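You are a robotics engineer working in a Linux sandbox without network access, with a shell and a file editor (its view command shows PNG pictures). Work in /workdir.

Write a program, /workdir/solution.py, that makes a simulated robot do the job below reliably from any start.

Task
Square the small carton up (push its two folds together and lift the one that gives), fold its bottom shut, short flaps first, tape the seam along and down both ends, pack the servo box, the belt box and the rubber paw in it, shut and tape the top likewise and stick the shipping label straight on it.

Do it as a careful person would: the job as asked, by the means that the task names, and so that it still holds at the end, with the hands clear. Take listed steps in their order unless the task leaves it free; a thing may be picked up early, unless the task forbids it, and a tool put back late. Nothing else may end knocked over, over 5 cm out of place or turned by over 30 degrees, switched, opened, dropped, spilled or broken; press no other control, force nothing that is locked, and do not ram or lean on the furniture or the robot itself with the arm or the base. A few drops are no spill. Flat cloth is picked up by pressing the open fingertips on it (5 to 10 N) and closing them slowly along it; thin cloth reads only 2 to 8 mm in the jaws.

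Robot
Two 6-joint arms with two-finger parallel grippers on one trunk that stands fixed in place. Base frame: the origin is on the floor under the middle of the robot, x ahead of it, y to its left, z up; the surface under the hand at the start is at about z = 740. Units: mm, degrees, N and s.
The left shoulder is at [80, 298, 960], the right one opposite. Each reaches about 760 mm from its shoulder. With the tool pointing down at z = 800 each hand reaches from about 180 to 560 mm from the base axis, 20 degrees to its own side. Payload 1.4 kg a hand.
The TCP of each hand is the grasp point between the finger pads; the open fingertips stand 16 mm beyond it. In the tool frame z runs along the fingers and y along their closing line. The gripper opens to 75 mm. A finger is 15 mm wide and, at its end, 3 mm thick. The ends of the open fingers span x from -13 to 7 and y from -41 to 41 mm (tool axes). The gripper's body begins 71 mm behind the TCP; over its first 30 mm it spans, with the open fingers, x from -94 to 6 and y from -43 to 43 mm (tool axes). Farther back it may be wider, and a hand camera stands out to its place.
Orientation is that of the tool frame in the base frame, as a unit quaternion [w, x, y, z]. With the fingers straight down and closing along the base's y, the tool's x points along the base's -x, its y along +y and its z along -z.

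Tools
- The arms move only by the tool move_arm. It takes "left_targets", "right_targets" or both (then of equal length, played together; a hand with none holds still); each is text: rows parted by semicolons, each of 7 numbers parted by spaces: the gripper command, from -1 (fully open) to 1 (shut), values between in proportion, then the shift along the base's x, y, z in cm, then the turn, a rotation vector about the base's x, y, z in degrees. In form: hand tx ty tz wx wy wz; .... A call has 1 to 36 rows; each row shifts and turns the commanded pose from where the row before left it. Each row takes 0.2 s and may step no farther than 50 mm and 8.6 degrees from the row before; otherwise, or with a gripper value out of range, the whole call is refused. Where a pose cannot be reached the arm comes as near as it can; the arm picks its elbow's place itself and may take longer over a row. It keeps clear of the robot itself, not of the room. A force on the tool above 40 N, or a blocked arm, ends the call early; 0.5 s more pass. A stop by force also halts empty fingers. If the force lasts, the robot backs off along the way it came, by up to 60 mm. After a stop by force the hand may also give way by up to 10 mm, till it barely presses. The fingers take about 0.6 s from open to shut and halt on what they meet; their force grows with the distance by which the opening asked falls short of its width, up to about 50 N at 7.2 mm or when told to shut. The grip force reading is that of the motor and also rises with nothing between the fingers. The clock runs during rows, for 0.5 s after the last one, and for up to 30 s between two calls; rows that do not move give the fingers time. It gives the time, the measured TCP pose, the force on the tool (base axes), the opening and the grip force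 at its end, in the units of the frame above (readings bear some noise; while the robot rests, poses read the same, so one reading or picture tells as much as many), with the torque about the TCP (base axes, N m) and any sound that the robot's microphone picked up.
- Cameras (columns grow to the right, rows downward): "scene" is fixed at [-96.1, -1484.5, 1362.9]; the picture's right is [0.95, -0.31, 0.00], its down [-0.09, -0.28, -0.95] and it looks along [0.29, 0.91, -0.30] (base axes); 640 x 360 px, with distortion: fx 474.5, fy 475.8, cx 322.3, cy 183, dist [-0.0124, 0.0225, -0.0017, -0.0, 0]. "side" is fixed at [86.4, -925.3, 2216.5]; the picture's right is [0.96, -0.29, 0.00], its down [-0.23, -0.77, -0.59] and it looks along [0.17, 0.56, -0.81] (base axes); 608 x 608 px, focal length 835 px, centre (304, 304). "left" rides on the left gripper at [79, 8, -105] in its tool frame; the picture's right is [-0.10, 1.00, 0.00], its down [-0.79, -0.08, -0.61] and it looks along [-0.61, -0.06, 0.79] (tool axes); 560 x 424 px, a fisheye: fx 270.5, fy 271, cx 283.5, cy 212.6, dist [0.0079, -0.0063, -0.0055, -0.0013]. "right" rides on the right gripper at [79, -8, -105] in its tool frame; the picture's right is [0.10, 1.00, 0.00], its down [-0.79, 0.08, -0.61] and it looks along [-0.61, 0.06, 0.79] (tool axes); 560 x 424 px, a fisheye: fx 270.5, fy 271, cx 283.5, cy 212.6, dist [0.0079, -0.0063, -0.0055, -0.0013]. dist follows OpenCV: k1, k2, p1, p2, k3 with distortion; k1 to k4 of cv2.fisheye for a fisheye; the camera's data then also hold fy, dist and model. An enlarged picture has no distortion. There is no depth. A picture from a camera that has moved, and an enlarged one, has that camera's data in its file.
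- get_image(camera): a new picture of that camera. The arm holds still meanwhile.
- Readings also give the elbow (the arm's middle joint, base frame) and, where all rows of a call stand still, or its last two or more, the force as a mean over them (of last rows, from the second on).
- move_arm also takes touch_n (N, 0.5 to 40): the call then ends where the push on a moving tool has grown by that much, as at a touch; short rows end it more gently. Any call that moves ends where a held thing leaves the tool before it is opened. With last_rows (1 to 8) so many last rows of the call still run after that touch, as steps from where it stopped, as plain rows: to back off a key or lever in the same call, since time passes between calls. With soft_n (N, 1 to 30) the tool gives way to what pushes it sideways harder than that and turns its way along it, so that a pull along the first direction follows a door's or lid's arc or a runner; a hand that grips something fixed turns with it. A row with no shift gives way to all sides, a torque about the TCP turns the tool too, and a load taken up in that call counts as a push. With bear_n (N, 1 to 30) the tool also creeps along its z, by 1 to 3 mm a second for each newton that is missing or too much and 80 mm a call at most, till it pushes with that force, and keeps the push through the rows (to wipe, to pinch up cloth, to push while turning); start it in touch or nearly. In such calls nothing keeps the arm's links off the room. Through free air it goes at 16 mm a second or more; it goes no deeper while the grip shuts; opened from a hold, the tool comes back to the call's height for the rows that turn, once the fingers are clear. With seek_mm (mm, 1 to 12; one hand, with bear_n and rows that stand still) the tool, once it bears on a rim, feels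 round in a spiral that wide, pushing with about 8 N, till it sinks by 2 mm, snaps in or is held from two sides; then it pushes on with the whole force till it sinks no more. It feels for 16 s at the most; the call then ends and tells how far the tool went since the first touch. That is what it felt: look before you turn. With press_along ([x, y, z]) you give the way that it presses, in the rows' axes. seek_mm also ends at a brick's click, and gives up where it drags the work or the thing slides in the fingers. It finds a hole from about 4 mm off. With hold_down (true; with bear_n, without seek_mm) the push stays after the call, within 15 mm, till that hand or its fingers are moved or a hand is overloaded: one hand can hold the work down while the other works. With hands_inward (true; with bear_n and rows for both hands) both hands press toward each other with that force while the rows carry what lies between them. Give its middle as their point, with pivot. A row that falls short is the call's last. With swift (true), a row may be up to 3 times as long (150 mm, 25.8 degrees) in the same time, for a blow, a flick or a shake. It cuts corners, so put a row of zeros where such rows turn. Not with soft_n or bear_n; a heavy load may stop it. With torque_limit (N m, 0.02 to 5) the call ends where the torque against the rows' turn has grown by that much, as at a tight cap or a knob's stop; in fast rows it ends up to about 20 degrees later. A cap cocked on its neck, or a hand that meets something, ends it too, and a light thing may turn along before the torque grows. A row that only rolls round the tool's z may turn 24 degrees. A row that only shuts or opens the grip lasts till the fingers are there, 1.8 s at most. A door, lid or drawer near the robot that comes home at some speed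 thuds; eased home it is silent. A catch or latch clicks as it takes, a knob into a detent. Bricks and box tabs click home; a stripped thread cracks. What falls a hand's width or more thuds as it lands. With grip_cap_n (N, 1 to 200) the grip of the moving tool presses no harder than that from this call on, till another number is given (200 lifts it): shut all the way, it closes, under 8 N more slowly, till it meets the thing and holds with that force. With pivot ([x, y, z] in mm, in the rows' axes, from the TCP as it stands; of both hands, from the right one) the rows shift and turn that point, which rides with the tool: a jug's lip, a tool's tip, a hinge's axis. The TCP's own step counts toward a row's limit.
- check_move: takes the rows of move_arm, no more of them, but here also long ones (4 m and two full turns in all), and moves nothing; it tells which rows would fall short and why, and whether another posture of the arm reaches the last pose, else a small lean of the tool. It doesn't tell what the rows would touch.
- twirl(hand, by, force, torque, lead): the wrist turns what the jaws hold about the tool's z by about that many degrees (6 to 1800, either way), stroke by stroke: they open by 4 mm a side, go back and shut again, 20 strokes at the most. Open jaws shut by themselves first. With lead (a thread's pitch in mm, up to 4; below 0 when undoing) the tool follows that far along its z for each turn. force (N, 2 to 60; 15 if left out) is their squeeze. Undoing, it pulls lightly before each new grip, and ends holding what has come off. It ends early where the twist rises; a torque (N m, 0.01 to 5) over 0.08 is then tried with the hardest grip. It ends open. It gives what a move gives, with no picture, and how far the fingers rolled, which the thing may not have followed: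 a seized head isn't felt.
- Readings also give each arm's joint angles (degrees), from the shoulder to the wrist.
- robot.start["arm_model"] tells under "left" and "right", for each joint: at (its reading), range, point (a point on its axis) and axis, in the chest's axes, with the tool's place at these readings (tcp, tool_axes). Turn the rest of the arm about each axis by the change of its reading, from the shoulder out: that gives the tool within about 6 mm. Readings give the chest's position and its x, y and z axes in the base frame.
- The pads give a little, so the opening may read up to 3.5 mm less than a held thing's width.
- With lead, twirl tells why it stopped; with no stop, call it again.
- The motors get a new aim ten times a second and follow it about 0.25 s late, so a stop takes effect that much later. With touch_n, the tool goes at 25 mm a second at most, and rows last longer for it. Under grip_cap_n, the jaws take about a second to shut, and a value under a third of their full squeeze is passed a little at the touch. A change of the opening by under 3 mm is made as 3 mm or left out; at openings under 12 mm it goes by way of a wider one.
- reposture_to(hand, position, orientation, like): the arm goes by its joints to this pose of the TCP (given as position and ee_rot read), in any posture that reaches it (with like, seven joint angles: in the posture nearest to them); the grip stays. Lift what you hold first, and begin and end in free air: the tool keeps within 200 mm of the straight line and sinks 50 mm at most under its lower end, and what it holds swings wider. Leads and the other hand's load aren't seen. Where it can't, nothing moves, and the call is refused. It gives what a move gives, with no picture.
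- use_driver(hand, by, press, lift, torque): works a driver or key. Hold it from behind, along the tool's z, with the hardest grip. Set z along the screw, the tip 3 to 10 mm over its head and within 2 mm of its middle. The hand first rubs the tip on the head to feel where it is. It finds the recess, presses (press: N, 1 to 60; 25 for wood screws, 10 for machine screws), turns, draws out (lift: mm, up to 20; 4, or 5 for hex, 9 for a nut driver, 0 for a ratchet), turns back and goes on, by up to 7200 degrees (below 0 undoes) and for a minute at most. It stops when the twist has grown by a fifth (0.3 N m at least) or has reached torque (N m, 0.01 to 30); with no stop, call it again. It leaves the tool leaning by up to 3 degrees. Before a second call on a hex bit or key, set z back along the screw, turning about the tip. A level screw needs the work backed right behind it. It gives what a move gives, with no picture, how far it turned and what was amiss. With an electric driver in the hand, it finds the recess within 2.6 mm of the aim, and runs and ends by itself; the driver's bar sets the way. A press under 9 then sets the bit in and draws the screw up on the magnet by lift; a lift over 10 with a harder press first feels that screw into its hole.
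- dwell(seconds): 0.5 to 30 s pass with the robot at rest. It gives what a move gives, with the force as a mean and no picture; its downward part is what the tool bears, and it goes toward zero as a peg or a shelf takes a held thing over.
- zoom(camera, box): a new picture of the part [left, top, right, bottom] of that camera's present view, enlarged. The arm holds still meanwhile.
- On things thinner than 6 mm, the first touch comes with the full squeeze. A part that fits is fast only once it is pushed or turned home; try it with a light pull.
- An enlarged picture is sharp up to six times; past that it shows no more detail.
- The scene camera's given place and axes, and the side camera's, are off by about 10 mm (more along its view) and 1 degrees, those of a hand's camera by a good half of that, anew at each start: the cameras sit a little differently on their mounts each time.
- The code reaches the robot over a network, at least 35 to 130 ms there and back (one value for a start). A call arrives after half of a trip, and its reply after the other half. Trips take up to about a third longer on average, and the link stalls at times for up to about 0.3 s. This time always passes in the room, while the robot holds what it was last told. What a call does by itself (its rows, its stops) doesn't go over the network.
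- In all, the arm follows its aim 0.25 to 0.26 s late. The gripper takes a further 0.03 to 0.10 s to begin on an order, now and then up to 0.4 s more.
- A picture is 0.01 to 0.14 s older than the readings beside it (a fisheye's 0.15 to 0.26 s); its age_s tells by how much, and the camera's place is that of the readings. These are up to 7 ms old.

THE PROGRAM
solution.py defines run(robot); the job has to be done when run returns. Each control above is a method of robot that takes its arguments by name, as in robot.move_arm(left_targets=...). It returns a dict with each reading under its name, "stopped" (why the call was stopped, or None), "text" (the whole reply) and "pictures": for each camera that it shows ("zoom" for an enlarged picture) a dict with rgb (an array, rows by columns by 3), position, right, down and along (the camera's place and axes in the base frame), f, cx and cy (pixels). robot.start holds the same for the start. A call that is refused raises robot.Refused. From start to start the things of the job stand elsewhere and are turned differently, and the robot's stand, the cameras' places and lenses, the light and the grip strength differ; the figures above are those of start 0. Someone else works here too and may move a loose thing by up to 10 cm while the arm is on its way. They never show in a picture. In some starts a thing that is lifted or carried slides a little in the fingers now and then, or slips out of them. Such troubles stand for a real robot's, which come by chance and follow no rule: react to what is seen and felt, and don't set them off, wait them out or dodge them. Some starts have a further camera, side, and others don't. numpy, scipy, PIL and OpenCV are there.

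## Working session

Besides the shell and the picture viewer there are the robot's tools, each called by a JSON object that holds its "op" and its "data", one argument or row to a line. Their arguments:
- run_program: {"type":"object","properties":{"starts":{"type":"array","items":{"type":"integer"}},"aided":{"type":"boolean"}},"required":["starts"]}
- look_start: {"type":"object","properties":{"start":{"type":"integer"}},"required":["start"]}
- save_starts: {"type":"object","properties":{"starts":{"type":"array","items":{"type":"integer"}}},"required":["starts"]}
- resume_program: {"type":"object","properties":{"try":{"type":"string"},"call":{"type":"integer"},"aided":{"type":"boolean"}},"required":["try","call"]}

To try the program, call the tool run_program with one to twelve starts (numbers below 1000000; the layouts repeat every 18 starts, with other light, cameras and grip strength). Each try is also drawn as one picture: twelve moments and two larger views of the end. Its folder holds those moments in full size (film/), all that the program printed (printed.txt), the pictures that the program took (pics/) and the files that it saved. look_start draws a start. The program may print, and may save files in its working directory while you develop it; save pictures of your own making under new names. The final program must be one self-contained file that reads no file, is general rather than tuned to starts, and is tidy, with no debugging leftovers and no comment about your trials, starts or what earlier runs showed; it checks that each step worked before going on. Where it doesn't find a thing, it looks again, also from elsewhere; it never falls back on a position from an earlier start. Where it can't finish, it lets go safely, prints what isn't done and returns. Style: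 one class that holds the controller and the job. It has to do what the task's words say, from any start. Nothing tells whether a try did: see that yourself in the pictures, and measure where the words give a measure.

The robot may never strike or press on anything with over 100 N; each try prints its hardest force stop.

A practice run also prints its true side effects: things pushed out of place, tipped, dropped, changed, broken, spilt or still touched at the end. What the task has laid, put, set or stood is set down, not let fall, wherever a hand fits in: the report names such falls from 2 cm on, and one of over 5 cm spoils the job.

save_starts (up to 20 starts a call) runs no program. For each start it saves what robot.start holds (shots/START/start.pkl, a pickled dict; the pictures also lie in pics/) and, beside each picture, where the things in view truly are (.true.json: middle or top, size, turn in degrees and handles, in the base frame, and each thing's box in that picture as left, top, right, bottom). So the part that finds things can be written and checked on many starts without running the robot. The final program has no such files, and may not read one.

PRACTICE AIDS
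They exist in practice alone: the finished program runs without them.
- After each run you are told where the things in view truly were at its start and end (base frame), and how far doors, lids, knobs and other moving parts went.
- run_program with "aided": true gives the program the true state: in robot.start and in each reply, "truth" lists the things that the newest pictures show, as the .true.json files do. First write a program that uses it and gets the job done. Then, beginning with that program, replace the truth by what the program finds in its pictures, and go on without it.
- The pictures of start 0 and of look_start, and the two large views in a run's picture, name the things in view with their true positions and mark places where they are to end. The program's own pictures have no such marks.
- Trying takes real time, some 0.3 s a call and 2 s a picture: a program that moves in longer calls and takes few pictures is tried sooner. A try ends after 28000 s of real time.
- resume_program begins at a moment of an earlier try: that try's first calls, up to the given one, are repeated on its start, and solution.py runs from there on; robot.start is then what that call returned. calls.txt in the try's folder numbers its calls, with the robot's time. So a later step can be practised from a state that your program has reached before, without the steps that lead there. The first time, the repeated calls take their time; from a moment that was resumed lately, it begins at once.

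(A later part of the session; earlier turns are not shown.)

```bash
cd /workdir; ls; wc -l lib.py e*.py; cat lib.py
```

```text
cal.py
cal0.pk
dry.py
e.py
e_fold.py
e_gun.py
e_hold.py
e_short.py
e_square.py
e_stand.py
e_tape.py
fitk.py
fr.py
geo.py
kp.py
lib.py
m.sh
mk.py
mont.py
ov.py
pics
runs
sfm.py
shots
solution.py
st1.py
start0
t.py
top.py
txt.py
v
  453 lib.py
   10 e.py
   10 e_fold.py
   27 e_gun.py
   18 e_hold.py
   25 e_short.py
   25 e_square.py
   31 e_stand.py
   43 e_tape.py
  642 total
import numpy as np, json, time, pickle, cv2
from scipy.spatial.transform import Rotation as Rot
np.set_printoptions(precision=1, suppress=True, linewidth=200)
def V(*a): return np.array(a, float)
def unit(v): v=np.asarray(v,float); return v/np.linalg.norm(v)
def rot(axis, deg): return Rot.from_rotvec(unit(axis)*np.radians(deg)).as_matrix()
def Rz(d): return rot((0,0,1),d)
def Ry(d): return rot((0,1,0),d)
def Rx(d): return rot((1,0,0),d)
def q2R(q): return Rot.from_quat([q[1],q[2],q[3],q[0]]).as_matrix()
def rv(R): return np.degrees(Rot.from_matrix(R).as_rotvec())
def fromrv(v): return Rot.from_rotvec(np.radians(v)).as_matrix()
DOWN=np.diag([-1.,1,-1])
def frame(z,x):
    z=unit(z); x=unit(np.asarray(x,float)-z*np.dot(x,z)); return np.column_stack([x,np.cross(z,x),z])
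class Kin:
    def __init__(s,model,chest=(0,0,960)):
        idx=[0,1,3,4,5,6]
        s.at=np.array(model['at'])[idx]; s.rng=np.array(model['range'])[idx]
        s.pt=np.array(model['point'])[idx]+chest; s.ax=np.array([unit(model['axis'][i]) for i in idx])
        s.tcp=np.array(model['tcp'])+chest; u,_,v=np.linalg.svd(np.array(model['tool_axes']).T); s.R=u@v
    def fk(s,q,full=False):
        R=np.eye(3); t=np.zeros(3); P=[];A=[]
        for i in range(6):
            p=R@s.pt[i]+t; a=R@s.ax[i]; P.append(p);A.append(a)
            M=Rot.from_rotvec(a*np.radians(q[i]-s.at[i])).as_matrix()
            R=M@R; t=M@(t-p)+p
        if full: return R@s.tcp+t, R@s.R, np.array(P), np.array(A)
        return R@s.tcp+t, R@s.R
    def ik(s,p,R,q0=None):
        q=np.array(s.at if q0 is None else q0,float)
        for it in range(60):
            pc,Rc,P,A=s.fk(q,True)
            e=np.r_[p-pc,Rot.from_matrix(R@Rc.T).as_rotvec()*200]
            if np.abs(e).max()<0.05: break
            J=np.vstack([np.cross(A,pc-P).T,A.T*200])
            d=np.degrees(np.linalg.solve(J.T@J+25*np.eye(6),J.T@e)); d*=min(1,20/np.abs(d).max())
            q=q+d
        return q,np.abs(e).max(),np.minimum(q-s.rng[:,0],s.rng[:,1]-q).min()
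class Dev:
    def __init__(s,robot,cal=0):
        s.K=Calib()
        if cal in CAL: s.K.x={h:np.array(x) for h,x in CAL[cal].items()}
        s.r=robot; s.last=robot.start; s.log=[]; s.truth={}
        if 'right_position' not in s.last: s.last=robot.dwell(seconds=0.5)
        s.cmd={h:s.pose(h) for h in ('left','right')}
        if CMD0: s.cmd={h:s.K.true(h,np.array(c[0]),Rot.from_matrix(c[1]).as_matrix()) for h,c in CMD0.items()}
        s.g={h:float(np.clip(1-2*s.last[h+'_width']/75,-1,1)) for h in ('left','right')}
        for h in s.g:
            if s.last[h+'_finger_force']>8: s.g[h]=1.0
        s.n=0
        s.upd(robot.start)
    def upd(s,r):
        for t in r.get('truth') or []: s.truth[t['name'].replace('small carton ','')]=t
    def pose(s,h): return s.K.true(h,np.array(s.last[h+'_position'],float), q2R(s.last[h+'_ee_rot']))
    def tip(s,h): p,R=s.pose(h); return p+16*R[:,2]
    def settle(s,h,p,R,n=2,tag=''):
        for _ in range(n):
            a,B=s.pose(h); c,D=s.cmd[h]; s.go(h,c+(p-a),R@B.T@D,tag=tag)
    def q(s,h): return np.array(s.last[h+'_joint angles'])[[0,1,3,4,5,6]]
    def show(s,tag='',hs=('left','right')):
        r=s.last; o=f"{tag} t={r['time']}"
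        for h in hs:
            p,R=s.pose(h); c=s.cmd[h]
            o+=f" | {h[0]} p{p} e{p-c[0]} er{rv(R@c[1].T)} F{np.array(r[h+'_wrist_force'])} w{r[h+'_width']}"
        if r['stopped']: o+=' STOP '+str(r['stopped'])
        for k in r:
            if 'sound' in k or 'hear' in k or 'micro' in k: o+=f' {k}:{r[k]}'
        print(o)
    def brief(s,hs=('left','right')):
        print('    ',*[f"{h[0]} tip{np.round(s.tip(h)).astype(int)} e{np.round(s.pose(h)[0]-s.cmd[h][0]).astype(int)} F{np.round(s.last[h+'_wrist_force']).astype(int)}" for h in hs])
    def sync(s,h): s.cmd[h]=s.pose(h)
    def path(s,L=None,R=None,v=40,w=8,tag='',**kw):
        """waypoints (p,R,g) per hand, same count; None entries keep."""
        hs={h:x for h,x in (('left',L),('right',R)) if x is not None}
        n=len(next(iter(hs.values()))); rows={h:[] for h in hs}
        cur={h:(s.cmd[h][0],s.cmd[h][1],s.g[h]) for h in hs}
        for i in range(n):
            tg={}
            for h in hs:
                wp=list(hs[h][i])+[None]*2
                tg[h]=tuple(cur[h][k] if wp[k] is None else wp[k] for k in range(3))
            m=max(1,*[int(np.ceil(max(np.linalg.norm(tg[h][0]-cur[h][0])/v,np.linalg.norm(rv(tg[h][1]@cur[h][1].T))/w)-1e-6)) for h in hs])
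            for h in hs:
                d=(tg[h][0]-cur[h][0])/m; a=rv(tg[h][1]@cur[h][1].T)/m
                rows[h]+=[(tg[h][2],d,a)]*m
                cur[h]=tg[h]
        N=len(next(iter(rows.values())))
        for h in hs:
            p,Rm=s.cmd[h]
            for j,(g,d,a) in enumerate(rows[h]):
                p=p+d; Rm=fromrv(a)@Rm; q,m=ik(h,p,Rm)
                if m<-0.5: raise RuntimeError(f'unreachable {tag} {h} row {j}/{N} p={p} q={q} m={m:.1f}')
        for k in range(0,N,36):
            args={}
            for h in hs:
                p,Rm=s.cmd[h]; a0,B0=s.K.read(h,p,Rm); txt=[]
                for g,d,a in rows[h][k:k+36]:
                    p=p+d; Rm=fromrv(a)@Rm; a1,B1=s.K.read(h,p,Rm)
                    txt.append('%.3f %.4f %.4f %.4f %.4f %.4f %.4f'%(g,*((a1-a0)/10),*rv(B1@B0.T))); a0,B0=a1,B1
                args[h+'_targets']=';'.join(txt)
            s.last=s.r.move_arm(**args,**kw); s.n+=1
            for h in hs:
                p,Rm=s.cmd[h]
                for g,d,a in rows[h][k:k+36]: p=p+d; Rm=fromrv(a)@Rm; s.g[h]=g
                s.cmd[h]=(p,Rm)
            with open('log.pkl','ab') as f: pickle.dump((tag,{h:s.K.read(h,*s.cmd[h]) for h in s.cmd},{k:v for k,v in s.last.items() if k not in ('pictures','truth')}),f)
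            if 'out of reach' in s.last['text']:
                s.last['stopped']=s.last['stopped'] or [l for l in s.last['text'].split('\n') if 'out of reach' in l][0]
            if s.last['stopped']:
                s.show(tag,hs)
                for h in hs: s.sync(h)
                if 'out of reach' in s.last['text'] or 'blocked' in s.last['text']: raise SystemExit
                return s.last
        if tag: s.show(tag,hs)
        return s.last
    def jpath(s,L=None,R=None,v=45,w=8,**kw):
        hs={h:x for h,x in (('left',L),('right',R)) if x is not None}; out={h:[] for h in hs}
        cur={h:(ik(h,*s.cmd[h])[0],s.g[h]) for h in hs}
        for i in range(len(next(iter(hs.values())))):
            tg={}
            for h in hs:
                wp=hs[h][i]
                if wp is None: tg[h]=cur[h]; continue
                q,m=ik(h,wp[0],wp[1]); assert m>-0.5,(h,wp[0],q,m)
                tg[h]=(q,cur[h][1] if len(wp)<3 or wp[2] is None else wp[2])
            n=1
            while True:
                P={h:[fk(h,cur[h][0]+(tg[h][0]-cur[h][0])*k/n)[:2] for k in range(n+1)] for h in hs}
                if all(np.linalg.norm(a[0]-b[0])<v and np.linalg.norm(rv(a[1]@b[1].T))<w for h in hs for a,b in zip(P[h],P[h][1:])): break
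                n+=1
            for h in hs: out[h]+=[(*x,tg[h][1]) for x in P[h][1:]]
            cur=tg
        return s.path(L=out.get('left'),R=out.get('right'),v=v,w=w,**kw)
    def go(s,h,p=None,R=None,g=None,**kw):
        p=None if p is None else np.array(p,float)
        return s.path(**{h[0].upper():[(p,R,g)]},**kw)
    def by(s,h,d,**kw): return s.go(h,s.cmd[h][0]+d,**kw)
    def grip(s,h,g,**kw): return s.path(**{h[0].upper():[(None,None,g)]},**kw)
    def wait(s,t=0.5,tag=''):
        s.last=s.r.dwell(seconds=t); s.n+=1
        if tag: s.show(tag)
    def pic(s,cam,name=None):
        r=s.r.get_image(camera=cam); s.upd(r); s.n+=1; p=r['pictures'][cam]; s.save(p,name,r); return p
    def save(s,p,name,r):
        if name:
            cv2.imwrite(name+'.png',p['rgb'][:,:,::-1])
            pickle.dump(dict(pic=p,read={k:v for k,v in s.last.items() if k not in('pictures','truth')},truth=r.get('truth')),open(name+'.pkl','wb'))
    def zoom(s,cam,box,name=None):
        W,H={'scene':(640,360),'side':(608,608)}.get(cam,(560,424)); b=np.array(box,float)
        b[[0,2]]+=max(0,-b[0])-max(0,b[2]-W); b[[1,3]]+=max(0,-b[1])-max(0,b[3]-H); box=np.clip(b,0,[W,H,W,H])
        r=s.r.zoom(camera=cam,box=[int(b) for b in box]); s.upd(r); s.n+=1; p=r['pictures']['zoom']; s.save(p,name,r); return p
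    def angles(s,tag=''):
        T=s.truth; g=lambda k: T[k]['now'] if k in T else '?'; c=T.get('small carton',{})
        print(tag,'walls L/R/B',g('left wall'),g('right wall'),g('back wall'),*[f"| {e[0]} LRFB "+' '.join(str(g(f'{w} {e} flap')) for w in ('left','right','front','back')) for e in ('bottom','top')],'|',c.get('centre'),c.get('yaw'),c.get('tilt'),'call',s.n)

TIP=16
def tipto(p,R): return np.asarray(p,float)-TIP*R[:,2]
class Frame:
    def __init__(s,o,yaw): s.o=np.array(o,float); s.R=Rz(yaw)
    def p(s,*a): return s.o+s.R@np.array(a,float)
    def d(s,*a): return s.R@np.array(a,float)
    def inv(s,p): return s.R.T@(np.asarray(p)-s.o)
def sind(a): return np.sin(np.radians(a))
def cosd(a): return np.cos(np.radians(a))
L1,L2,OFF,D4,D6,DX=264.0,252.25,13.76,74.0,166.3,44.0
QR=np.array([[-148,173],[-88,118],[2,175],[-88,88],[2,178],[-118,118.]])
def ik(h,p,R):
    """analytic IK -> (q, margin deg)"""
    sg=1 if h=='right' else -1
    w=np.asarray(p,float)-D6*R[:,2]-DX*R[:,0]-V(60,-300*sg,960)
    yaw=np.arctan2(w[1],w[0]); er=V(np.cos(yaw),np.sin(yaw),0); et=V(-er[1],er[0],0); z=R[:,2]
    pitch=np.degrees(np.arctan2(z@er,z[2]))%360
    u=sind(pitch)*er+cosd(pitch)*V(0,0,1)
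    w1=w-D4*u; r=w1@er-20; hh=w1[2]; dd=np.hypot(r,hh)
    c=(dd*dd-L1*L1-L2*L2)/(2*L1*L2); over=max(0,abs(c)-1); e=np.degrees(np.arccos(np.clip(c,-1,1)))
    q2=np.degrees(np.arctan2(r,hh)-np.arctan2(L2*sind(e),L1+L2*cosd(e))); q3=e+OFF
    q4=pitch-q2-q3; s5=np.degrees(np.arcsin(np.clip(z@et,-1,1)))
    a5=np.cross(u,et)
    q6=np.degrees(np.arctan2(np.cross(-a5,R[:,0])@z,-a5@R[:,0]))
    q=V(sg*np.degrees(yaw),q2,q3,q4,90-sg*s5,sg*q6)
    m=np.minimum(q-QR[:,0],QR[:,1]-q); m[2]=min(m[2],e-8)
    return q,m.min()-over*500

def lean(R,h,p,deg):
    """tilt the tool so that it points further away from its arm's base"""
    e=unit(V(p[0]-60,p[1]-(300 if h=='left' else -300),0))
    return rot(np.cross(e,V(0,0,1)),deg)@R
class Cam:
    def __init__(s,pic):
        s.p=np.array(pic['position'],float); u,_,v=np.linalg.svd(np.column_stack([pic['right'],pic['down'],pic['along']])); s.R=u@v
        s.f=np.array([pic['f'],pic.get('fy',pic['f'])],float); s.c=np.array([pic['cx'],pic['cy']],float)
        s.model=pic.get('model'); s.k=np.array(pic.get('dist',[0]*5),float); s.rgb=pic.get('rgb')
    def pix(s,X):
        X=np.atleast_2d(X)
        if s.model=='fisheye':
            r=np.hypot(X[:,0],X[:,1])+1e-9; t=np.arctan2(r,X[:,2]); t2=t*t; k=s.k
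            u=X[:,:2]*(t*(1+t2*(k[0]+t2*(k[1]+t2*(k[2]+t2*k[3]))))/r)[:,None]
        else:
            u=X[:,:2]/X[:,2:]
            if s.model=='radial':
                x,y=u.T; r2=x*x+y*y; k=s.k; g=1+r2*(k[0]+r2*(k[1]+r2*k[4]))
                u=np.column_stack([x*g+2*k[2]*x*y+k[3]*(r2+2*x*x),y*g+k[2]*(r2+2*y*y)+2*k[3]*x*y])
        return u*s.f+s.c
    def proj(s,P): return s.pix((np.atleast_2d(P)-s.p)@s.R)
    def bearing(s,uv):
        u=(np.atleast_2d(uv)-s.c)/s.f
        if s.model=='fisheye':
            rd=np.hypot(*u.T)+1e-9; t=rd.copy(); k=s.k
            for _ in range(8): t2=t*t; t=rd/(1+t2*(k[0]+t2*(k[1]+t2*(k[2]+t2*k[3]))))
            return np.column_stack([u*(np.sin(t)/rd)[:,None],np.cos(t)])
        if s.model=='radial': u=cv2.undistortPoints(u.reshape(-1,1,2),np.eye(3),s.k).reshape(-1,2)
        X=np.column_stack([u,np.ones(len(u))]); return X/np.linalg.norm(X,axis=1)[:,None]
    def ray(s,uv): return s.bearing(uv)@s.R.T
    def onz(s,uv,z):
        d=s.ray(uv); return s.p+d*((z-s.p[2])/d[:,2])[:,None]
    def ortho(s,o,ex,ey,nx,ny):
        i,j=np.meshgrid(np.arange(nx),np.arange(ny)); P=np.asarray(o)+i.reshape(-1,1)*np.asarray(ex)+j.reshape(-1,1)*np.asarray(ey)
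        uv=s.proj(P).astype(np.float32).reshape(ny,nx,2); return cv2.remap(s.rgb,uv[...,0],uv[...,1],cv2.INTER_CUBIC)
def fk(h,q):
    sg=1 if h=='right' else -1; Z=V(0,0,1)
    er=V(cosd(sg*q[0]),sind(sg*q[0]),0); et=V(-er[1],er[0],0); arm=lambda a: sind(a)*er+cosd(a)*Z
    P0=V(60,-300*sg,960); P1=P0+20*er; P2=P1+L1*arm(q[1]); P3=P2+L2*arm(q[1]+q[2]-OFF); u=arm(q[1]+q[2]+q[3]); P4=P3+D4*u
    a5=np.cross(u,et); s5=sg*(90-q[4]); z=cosd(s5)*u+sind(s5)*et; x=-a5*cosd(sg*q[5])-np.cross(z,a5)*sind(sg*q[5])
    return P4+D6*z+DX*x,np.column_stack([x,np.cross(z,x),z]),np.array([P0,P1,P2,P3,P4,P4]),np.array([sg*Z,et,et,et,-sg*a5,sg*z])
SAG=np.array([0,0.04,0.12,0.35,1.0,0])
def sag(h,q):
    p,R,P,A=fk(h,q)
    ms=[(1.0,(P[1]+P[2])/2,1),(1.0,(P[2]+P[3])/2,2),(0.4,P[3],3),(0.35,P[4],4),(0.8,p+R@V(-44,0,-100),5)]
    return SAG*np.array([sum(m*9.81e-3*np.cross(x-P[j],V(0,0,-1))@A[j] for m,x,k in ms if k>=j) for j in range(6)])
class Calib:
    def __init__(s): s.x={h:np.zeros(12) for h in ('left','right')}
    def true(s,h,p,R):
        q=ik(h,p,R)[0]; a,B=fk(h,q)[:2]; c,D=fk(h,q+s.x[h][:6]+sag(h,q))[:2]
        return c+(p-a),D@B.T@R
    def read(s,h,p,R):
        a,B=p,R
        for _ in range(2):
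            c,D=s.true(h,a,B); a=a+(p-c); B=R@D.T@B
        return a,B
    def campose(s,h,p,R,cp,cR):
        P,Q=s.true(h,p,R); x=s.x[h]
        return P+Q@(R.T@(cp-p)+x[6:9]),Q@fromrv(x[9:])@R.T@cR
    def cam(s,h,pic,read):
        c=Cam(pic); c.h=h; c.raw=(np.array(read[h+'_position'],float),q2R(read[h+'_ee_rot']),c.p,c.R); c.p,c.R=s.campose(h,*c.raw); return c
    def tracks(s,cams):
        sift=cv2.SIFT_create(2000,contrastThreshold=0.012); F=[]
        for c in cams:
            k,de=sift.detectAndCompute(cv2.cvtColor(c.rgb,cv2.COLOR_RGB2GRAY),None); uv=np.array([p.pt for p in k])-0.25
            b=c.bearing(uv); ok=b[:,2]>0.45
            F.append((uv[ok],np.sqrt(de/de.sum(1,keepdims=True))[ok],b[ok]))
        par={}
        def find(a):
            while par.setdefault(a,a)!=a: a=par[a]
            return a
        for i in range(len(cams)):
            for j in range(i):
                U,W=F[i][2]@cams[i].R.T,F[j][2]@cams[j].R.T; t=unit(cams[i].p-cams[j].p)
                S=F[i][1]@F[j][1].T; S[np.abs(np.cross(t,U)@W.T)>0.15]=0
                b=S.argmax(1); a=np.arange(len(b)); best=S[a,b]; mutual=S.argmax(0)[b]==a; S[a,b]=0
                ok=mutual&(1-best<0.6*(1-S.max(1)))&(np.linalg.norm(F[i][0]-F[j][0][b],axis=1)>3)
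                a,b=a[ok],b[ok]
                if len(a)<12: continue
                u,v=F[i][2][a],F[j][2][b]
                E,inl=cv2.findEssentialMat(u[:,:2]/u[:,2:],v[:,:2]/v[:,2:],np.eye(3),cv2.RANSAC,0.999,1.0/270)
                if E is None or inl.sum()<12: continue
                for x,y in zip(a[inl.ravel()>0],b[inl.ravel()>0]): par[find((i,x))]=find((j,y))
        T={}
        for a in list(par): T.setdefault(find(a),[]).append(a)
        return [[(i,F[i][0][k]) for i,k in t] for t in T.values() if len({i for i,k in t})==len(t)]
    def solve(s,cams,T=None,table=True):
        T=T or s.tracks(cams); n=len(cams); hs=('left','right')
        ci=np.array([i for t in T for i,_ in t]); pi=np.array([k for k,t in enumerate(T) for _ in t]); UV=np.array([uv for t in T for _,uv in t])
        B=np.zeros((len(UV),3))
        for i,c in enumerate(cams): B[ci==i]=c.bearing(UV[ci==i])
        prior=1/np.r_[[1.5]*6,[4,4,6],[0.35]*3]**2; slack=1/np.r_[[0.6]*3,[np.radians(0.09)]*3]**2; m=len(T); noise=0.4
        for it,scale in enumerate([15]*3+[6]*3+[2.5]*3+[1.0]*9):
            R=np.array([c.R for c in cams]); p=np.array([c.p for c in cams])
            if it%3==0 and it<12:
                d=np.einsum('nij,nj->ni',R[ci],B); Q=np.eye(3)-d[:,:,None]*d[:,None,:]
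                A=np.zeros((m,3,3)); b=np.zeros((m,3)); np.add.at(A,pi,Q); np.add.at(b,pi,np.einsum('nij,nj->ni',Q,p[ci]))
                X=np.linalg.solve(A+1e-9*np.eye(3),b[...,None])[...,0]
                dist=np.linalg.norm(X[pi]-p[ci],axis=1); good=np.ones(m,bool)
                good[pi[(((X[pi]-p[ci])*d).sum(1)<0.95*dist)|(dist<120)|(dist>4000)]]=False
            dv=X[pi]-p[ci]; Y=np.einsum('ni,nij->nj',dv,R[ci]); r=cams[0].pix(Y)-cams[0].pix(B)
            Jy=np.stack([(cams[0].pix(Y+e*1e-3)-cams[0].pix(Y))/1e-3 for e in np.eye(3)],2)
            JX=np.einsum('nak,njk->naj',Jy,R[ci]); Jc=np.concatenate([-JX,np.cross(JX,dv[:,None,:])],2)
            w=good[pi]/(1+(r**2).sum(1)/scale**2)/max(noise,scale/3)**2
            U=np.zeros((n,6,6)); gc=np.zeros((n,6)); H=np.zeros((m,3,3)); gx=np.zeros((m,3))
            np.add.at(U,ci,np.einsum('n,nai,naj->nij',w,Jc,Jc)); np.add.at(gc,ci,np.einsum('n,nai,na->ni',w,Jc,r))
            np.add.at(H,pi,np.einsum('n,nai,naj->nij',w,JX,JX)); np.add.at(gx,pi,np.einsum('n,nai,na->ni',w,JX,r))
            H=H*(1+1e-4*np.eye(3))+1e-7*np.eye(3)
            if table and it>=12:
                if it==12:
                    sure=good&(np.linalg.inv(H)[:,2,2]<1.5**2); lv=np.arange(728,752,0.25)
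                    near=np.exp(-0.5*((X[sure,2][:,None]-lv)/1.5)**2).sum(0); level=lv[near.argmax()]; flat=sure&(np.abs(X[:,2]-level)<3); s.level=level,flat.sum()
                H[flat,2,2]+=0.25; gx[flat,2]+=0.25*(X[flat,2]-740)
            Hi=np.linalg.inv(H); W=np.zeros((n,6,m,3)); W[ci,:,pi,:]=np.einsum('n,nai,naj->nij',w,Jc,JX)
            WH=np.einsum('aikj,kjl->aikl',W,Hi).reshape(6*n,-1); W=W.reshape(6*n,-1)
            S=np.zeros((6*n+24,6*n+24)); g=np.zeros(6*n+24); S[:6*n,:6*n]=-WH@W.T; g[:6*n]=gc.ravel()-WH@gx.ravel()
            for i,c in enumerate(cams):
                S[6*i:6*i+6,6*i:6*i+6]+=U[i]; mp,mR=s.campose(c.h,*c.raw); _,Rt,P,A=fk(c.h,ik(c.h,*c.raw[:2])[0]); k=6*n+12*hs.index(c.h)
                J=np.zeros((6,6*n+24)); J[:,6*i:6*i+6]=np.eye(6)
                J[:,k:k+6]=-np.radians(np.vstack([np.cross(A,mp-P).T,A.T])); J[:3,k+6:k+9]=-Rt; J[3:,k+9:k+12]=-np.radians(Rt)
                S+=J.T@(slack[:,None]*J); g+=J.T@(slack*np.r_[c.p-mp,np.radians(rv(c.R@mR.T))])
            S[6*n:,6*n:]+=np.diag(np.tile(prior,2)); g[6*n:]+=np.tile(prior,2)*np.r_[s.x['left'],s.x['right']]
            dc=-np.linalg.solve(S,g); X=X-np.einsum('kij,kj->ki',Hi,gx+(W.T@dc[:6*n]).reshape(-1,3))
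            for i,c in enumerate(cams): c.p=c.p+dc[6*i:6*i+3]; c.R=Rot.from_rotvec(dc[6*i+3:6*i+6]).as_matrix()@c.R
            for k,h in enumerate(hs): s.x[h]=s.x[h]+dc[6*n+12*k:6*n+12*k+12]
        e=np.hypot(*r.T); s.X=X; s.sure=good&(Hi[:,2,2]<2); s.cov=np.linalg.inv(S)[6*n:,6*n:]
        s.count=np.bincount(ci[(e<1)&good[pi]],minlength=n)
        return T

CAL={0:{'left': [0.6,0.4,-0.9,1.2,2.55,-0.78,5.71,-0.04,-11.0,-0.31,0.05,0.11], 'right': [0.36,0.1,-0.7,0.45,0.27,1.67,0.71,4.0,-4.0,-0.41,-0.24,0.0]}}

KP=np.array([80,80,80,11.5,11.5,11.5])
def loaded(h,p,R,F,at=None,M=(0,0,0)):
    """command pose that makes the tool at (p,R) exert force F (N) at point `at`"""
    q=ik(h,p,R)[0]; a,B,P,A=fk(h,q); at=p if at is None else at
    tau=np.cross(A,at-P)@np.asarray(F,float)/1000+A@np.asarray(M,float)
    c,D=fk(h,q+np.degrees(tau/KP))[:2]
    return c+(p-a),D@B.T@R
class Tool:
    """a point of a hand, driven in a local frame with a force feed-forward"""
    def __init__(s,d,h,C,R,off,g): s.d=d; s.h=h; s.C=C; s.R=R; s.off=np.array(off,float); s.g=g; s.bias=np.zeros(3)
    def wp(s,x,y,z,F=(0,0,0),R=None,g=None):
        R=s.R if R is None else R; P=s.C.p(x,y,z); s.aim=V(x,y,z)
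        return (*loaded(s.h,P+s.C.d(*s.bias)-R@s.off,R,s.C.d(*F),P),s.g if g is None else g)
    def go(s,*a,F=(0,0,0),R=None,g=None,**kw): return s.d.path(**{s.h[0].upper():[s.wp(*a,F,R,g)]},**kw)
    def at(s): p,R=s.d.pose(s.h); return s.C.inv(p+R@s.off)
    def F(s): return s.C.R.T@np.array(s.d.last[s.h+'_wrist_force'])
    def servo(s,a,b,n,axes=(0,0,1),gain=0.8,say=False):
        for k in range(n):
            s.go(*(np.array(a,float)+(np.array(b,float)-a)*(k+1)/n),v=10); e=s.aim-s.at(); s.bias+=gain*e*np.array(axes)
            if say: print('     ',s.at(),s.bias)
def lowfinger(R): return V(0,-np.sign(R[2,1])*39,16)
def body(d):
    """frame of the standing carton from truth: x along x_c, origin on the table under its middle"""
    T=d.truth; P=lambda k: np.array(T[k]['centre'],float); t=T['small carton']
    if 'back wall' in T: c=(np.array(t['centre'])+P('back wall'))/2
    else: c=np.array(t['centre'])+Rz(t['yaw'])@V(0,76,0)
    return Frame((c[0]-2,c[1],740),t['yaw'])
Z=V(0,0,1)
def best(h,p,z,y,prefer=None):
    """tool frame with axis z and closing line near y, whichever way round suits the arm"""
    z=unit(z); y=unit(y-z*np.dot(y,z)); Rs=[np.column_stack([np.cross(k*y,z),k*y,z]) for k in (1,-1)]
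    if prefer is not None: return max(Rs,key=lambda R:R[:,0]@prefer)
    return max(Rs,key=lambda R:ik(h,p-16*R[:,2],R)[1])
def within(h,P,R,off=(0,0,16),F=(0,0,0),margin=4):
    for a in range(0,40,1):
        Q=lean(R,h,P,a); p=P-Q@np.array(off,float)
        if ik(h,p,Q)[1]>0:
            c=loaded(h,p,Q,F,P)
            if ik(h,*c)[1]>margin: return c
    raise RuntimeError(f'no lean reaches {h} {P} {ik(h,P-R@np.array(off,float),R)}')
class Follow:
    """tips follow points; what the soft arm lags behind is added to the next aim"""
    def __init__(s,d,off=(0,0,16),gain=0.7): s.d=d; s.off=np.array(off,float); s.bias={'left':np.zeros(3),'right':np.zeros(3)}; s.gain=gain; s.err={}
    def step(s,W,gain=None,v=12,**kw):
        s.d.path(**{h[0].upper():[(*within(h,P+s.bias[h],R,s.off,F),None)] for h,(P,R,F) in W.items()},v=v,**kw)
        for h,(P,R,F) in W.items():
            p,Q=s.d.pose(h); s.err[h]=P-p-Q@s.off; b=s.bias[h]+(s.gain if gain is None else gain)*s.err[h]; s.bias[h]=b*min(1,30/(np.linalg.norm(b)+1e-9))
    def say(s): print('     ',*[f"{h[0]} err{s.err[h]} bias{s.bias[h]} F{np.round(s.d.last[h+'_wrist_force']).astype(int)}" for h in s.err])
def mid(d,plan):
    """middle of the standing carton from truth"""
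    if 'DRY' in globals() or not d.last['text']: return plan
    T=d.truth; t=T['small carton']; a=T['left wall']['now']; o=np.array(t['centre'])+Rz(t['yaw'])@V(76*cosd(a),76*sind(a),0)
    return Frame((o[0]-2,o[1],740),t['yaw']+(a-90)/2)
def fold(d,B,long,angles,look=None,tag='',zh=169,back=(),hold=0):
    U={'left':B.d(0,-1,0),'right':B.d(0,1,0)} if long else {'left':B.d(1,0,0),'right':B.d(-1,0,0)}
    half,zh,M,r=(76,zh+4,0.4,56) if long else (111,zh,0.3,48)
    side=B.d(1,0,0) if long else B.d(0,1,0)
    def wp(h,a,r=r,n=2):
        beta={'left':35,'right':-10} if long else {h:np.interp(a,[0,100],[15,6]) for h in U}
        u=U[h]; N=cosd(a)*u-sind(a)*Z; P=B.p(0,0,zh)-half*u+r*(sind(a)*u+cosd(a)*Z)-n*N-(0 if long else 42-beta[h]*1.3)*side
        out=np.interp(a,[0,80,120,150,175],[8,16,11,2,-7]) if not long else np.interp(a,[0,80],[0,12] if h=='left' else [20,42])
        R=best(h,P,-Z+np.tan(np.radians(out))*u+np.tan(np.radians(beta[h]))*side,u,-side if h=='left' or not long else side*SR)
        return P,R,N*M*1000/r*np.interp(a,[0,13,50,90,120,160],[0,0.9,1,0.85,0.65,0.7])
    up=lambda h,z: (*within(h,wp(h,-22)[0]+z*Z,wp(h,-22)[1]),1)
    d.jpath(L=[up('left',45)],R=[up('right',45)]); f=Follow(d,gain=0.5)
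    for a in angles:
        f.step({h:wp(h,a) for h in U})
        if look and a>=(15 if long else 140): look(f'{tag}{a}'); f.say()
    if hold: d.wait(hold)
    for a in back:
        f.bias={h:f.bias[h]*0.5 for h in U}; f.step({h:(*wp(h,a,n=12)[:2],0*Z) for h in U},gain=0)
    d.path(**{h[0].upper():[within(h,wp(h,back[-1])[0]+z*Z-U[h]*o,wp(h,back[-1])[1]) for z,o in ((25,15),(45,45))] for h in U},v=15)
SR=-1

RO=V(143,-45,29); COM=V(15,-5,26); GW=5.0
class Gun:
    def __init__(s,d,tau=15,x=-70,flip=1):
        s.d=d; s.GP=V(x,-15,20); s.Rg=frame(V(sind(tau),0,-cosd(tau)),V(1 if flip else -1,0,0)); s.bias=np.zeros(3); s.rb=np.zeros(3)
    def Q(s,t,lam): return rot(np.cross(Z,t),lam)@np.column_stack([-Z,-t,np.cross(Z,t)])
    def wp(s,P,Q,F=(0,0,0),w=1):
        s.aim=(P,Q); Q=fromrv(s.rb)@Q; P=P+s.bias; W=V(0,0,GW*w)
        return (*loaded('right',P+Q@(s.GP-RO),Q@s.Rg,np.array(F)+W,P,np.cross(Q@(COM-RO),W)/1000),1)
    def now(s): p,R=s.d.pose('right'); Q=R@s.Rg.T; return p+Q@(RO-s.GP),Q
    def learn(s,gain=0.7,axes=np.eye(3)):
        P,Q=s.now(); s.err=s.aim[0]-P; s.er=rv(s.aim[1]@Q.T); s.bias=s.bias+gain*axes@s.err; s.rb=s.rb+gain*s.er
def extra(d):
    for l in d.last['text'].split('\n'):
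        if l and not l.startswith(('left_','right_','time','chest')): print('      >',l[:200])
class Eye:
    def __init__(s,d): s.d=d; s.S=Cam(d.pic('scene')); s.T=Cam(d.pic('side')); s.seen=set(d.truth)
    def __call__(s,n,at,w=70,cam='scene',say=True):
        d=s.d; u=(s.S if cam=='scene' else s.T).proj(at)[0]; k=0.56 if cam=='scene' else 1; d.zoom(cam,[u[0]-w,u[1]-w*k,u[0]+w,u[1]+w*k],n)
        if say: d.angles(n)
        for k,t in d.truth.items():
            if k not in s.seen and 'flap' not in k and 'wall' not in k: s.seen.add(k); print('   new',t)

def view(h,c,at,fix=None):
    """tool pose that puts the hand camera at c, looking at `at`"""
    sg=1 if h=='left' else -1; a=unit((-0.61,-0.06*sg,0.79)); Ct=frame(a,V(0,1,0)); out=[]
    for r in range(0,360,10):
        Cw=rot(at-c,r)@frame(at-c,np.cross(at-c,V(0.01,0,1))); R=Cw@Ct.T; p=c-R@V(79,8*sg,-105); q,m=ik(h,p,R)
        out.append((min(m,30)+(fix(p,R) if fix else -20*R[2,2]),p,R))
    return max(out,key=lambda o:o[0])[1:]

def vblock(B,h,tilt=32,swing=0):
    sg=1 if h=='left' else -1
    R=B.R@Rx(swing)@frame(V(sg*sind(tilt),0,-cosd(tilt)),V(0,-1,0)); return R,V(0,-37.5*np.sign(R[:,1]@B.d(sg,0,0)),16)
def tipover(d,B,look,shift=150,N=5):
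    G={h:vblock(B,h,32,{'left':10,'right':35}[h]) for h in ('left','right')}; bias={h:np.zeros(3) for h in G}; aim={}
    def wp(h,th,back=0,gap=0,up=0,N=0):
        sg=1 if h=='left' else -1; R,off=G[h]; P=aim[h]=B.p(-sg*(113.5+gap),77-back,up)+B.R@Rx(-th)@V(0,-134,157)
        return (*loaded(h,P+bias[h]-R@off,R,B.d(sg*N,0,0.7*(N>0)),P),-1)
    def go(*a,gain=0.5,v=12,**k):
        d.path(L=[wp('left',*a,**k)],R=[wp('right',*a,**k)],v=v); o=''
        for h in G:
            p,R=d.pose(h); e=aim[h]-p-R@G[h][1]; o+=f" {np.round(B.R.T@e).astype(int)} F{np.round(B.R.T@d.last[h+'_wrist_force']).astype(int)}"
            if k.get('N'): e-=B.d(1,0,0)*(e@B.d(1,0,0))
            bias[h]+=gain*e
        print('   ',a,o,d.last.get('heard') or '')
    d.jpath(L=[wp('left',0,gap=20,up=50)],R=[wp('right',0,gap=20,up=50)])
    go(0,gap=15,gain=0.7); go(0,gap=6); go(0,N=N,v=5); look('f0')
    go(10,N=N); go(10,shift/2,N=N); go(10,shift,N=N); look('f1')
    for th in (25,40,55,70,82,90):
        go(th,shift,N=N,up=-3 if th<80 else 0)
        if th in (40,70): look(f'f{th}')
    go(90,shift,gap=15,gain=0); d.path(L=[wp('left',90,shift,gap=20,up=60)],R=[wp('right',90,shift,gap=20,up=60)],v=20); look('f90')
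def standup(d,c,phi,foot,W,look,e=32):
    pp=V(111,-106,-22)
    def pose(c,phi,th,back=0,up=0,e=e):
        B=Rz(phi)@Rx(-th); c=V(c[0],c[1],740+foot*sind(th)+78.5*cosd(th)+up); R=B@frame(V(0,cosd(e),-sind(e)),V(0,-cosd(90-e),-sind(90-e)))
        return c+B@pp-back*R[:,2],R
    p,R=pose(c,phi,0,45)
    d.jpath(R=[(p+V(0,0,100),R,0)]); d.go('right',p,R); d.settle('right',p,R,1); off=d.cmd['right'][0]-p
    def go(*W,**kw): d.path(R=[(w[0]+off,w[1]) for w in W],**kw)
    go(pose(c,phi,0),v=12,w=5); d.grip('right',1,tag='grip'); look('r0'); m=V(W.o[0]-10,W.o[1]-15)
    go(pose(c,phi-5,15,0,10),pose((c+m)/2,(phi-135)/2+5,45,0,22),pose(m,-110,70,0,22),pose(m,-132,90,0,22),v=12,w=5); look('r1')
    go(pose(m,-132,90,0,2),v=5); d.grip('right',0.6); go(pose(m,-132,90,0,2,-15),w=6); look('r2'); d.grip('right',1,tag='grip')
    go(pose(m,-132,90,0,16,-15),pose(W.o,-88,90,0,16,-15),pose(W.o,-44,90,0,16,-15),v=15,w=5); go(pose(W.o,-44,90,0,2,-15),v=5); d.grip('right',0.2); go(pose(W.o,-44,90,50,2,-15),v=15); look('r3')
```

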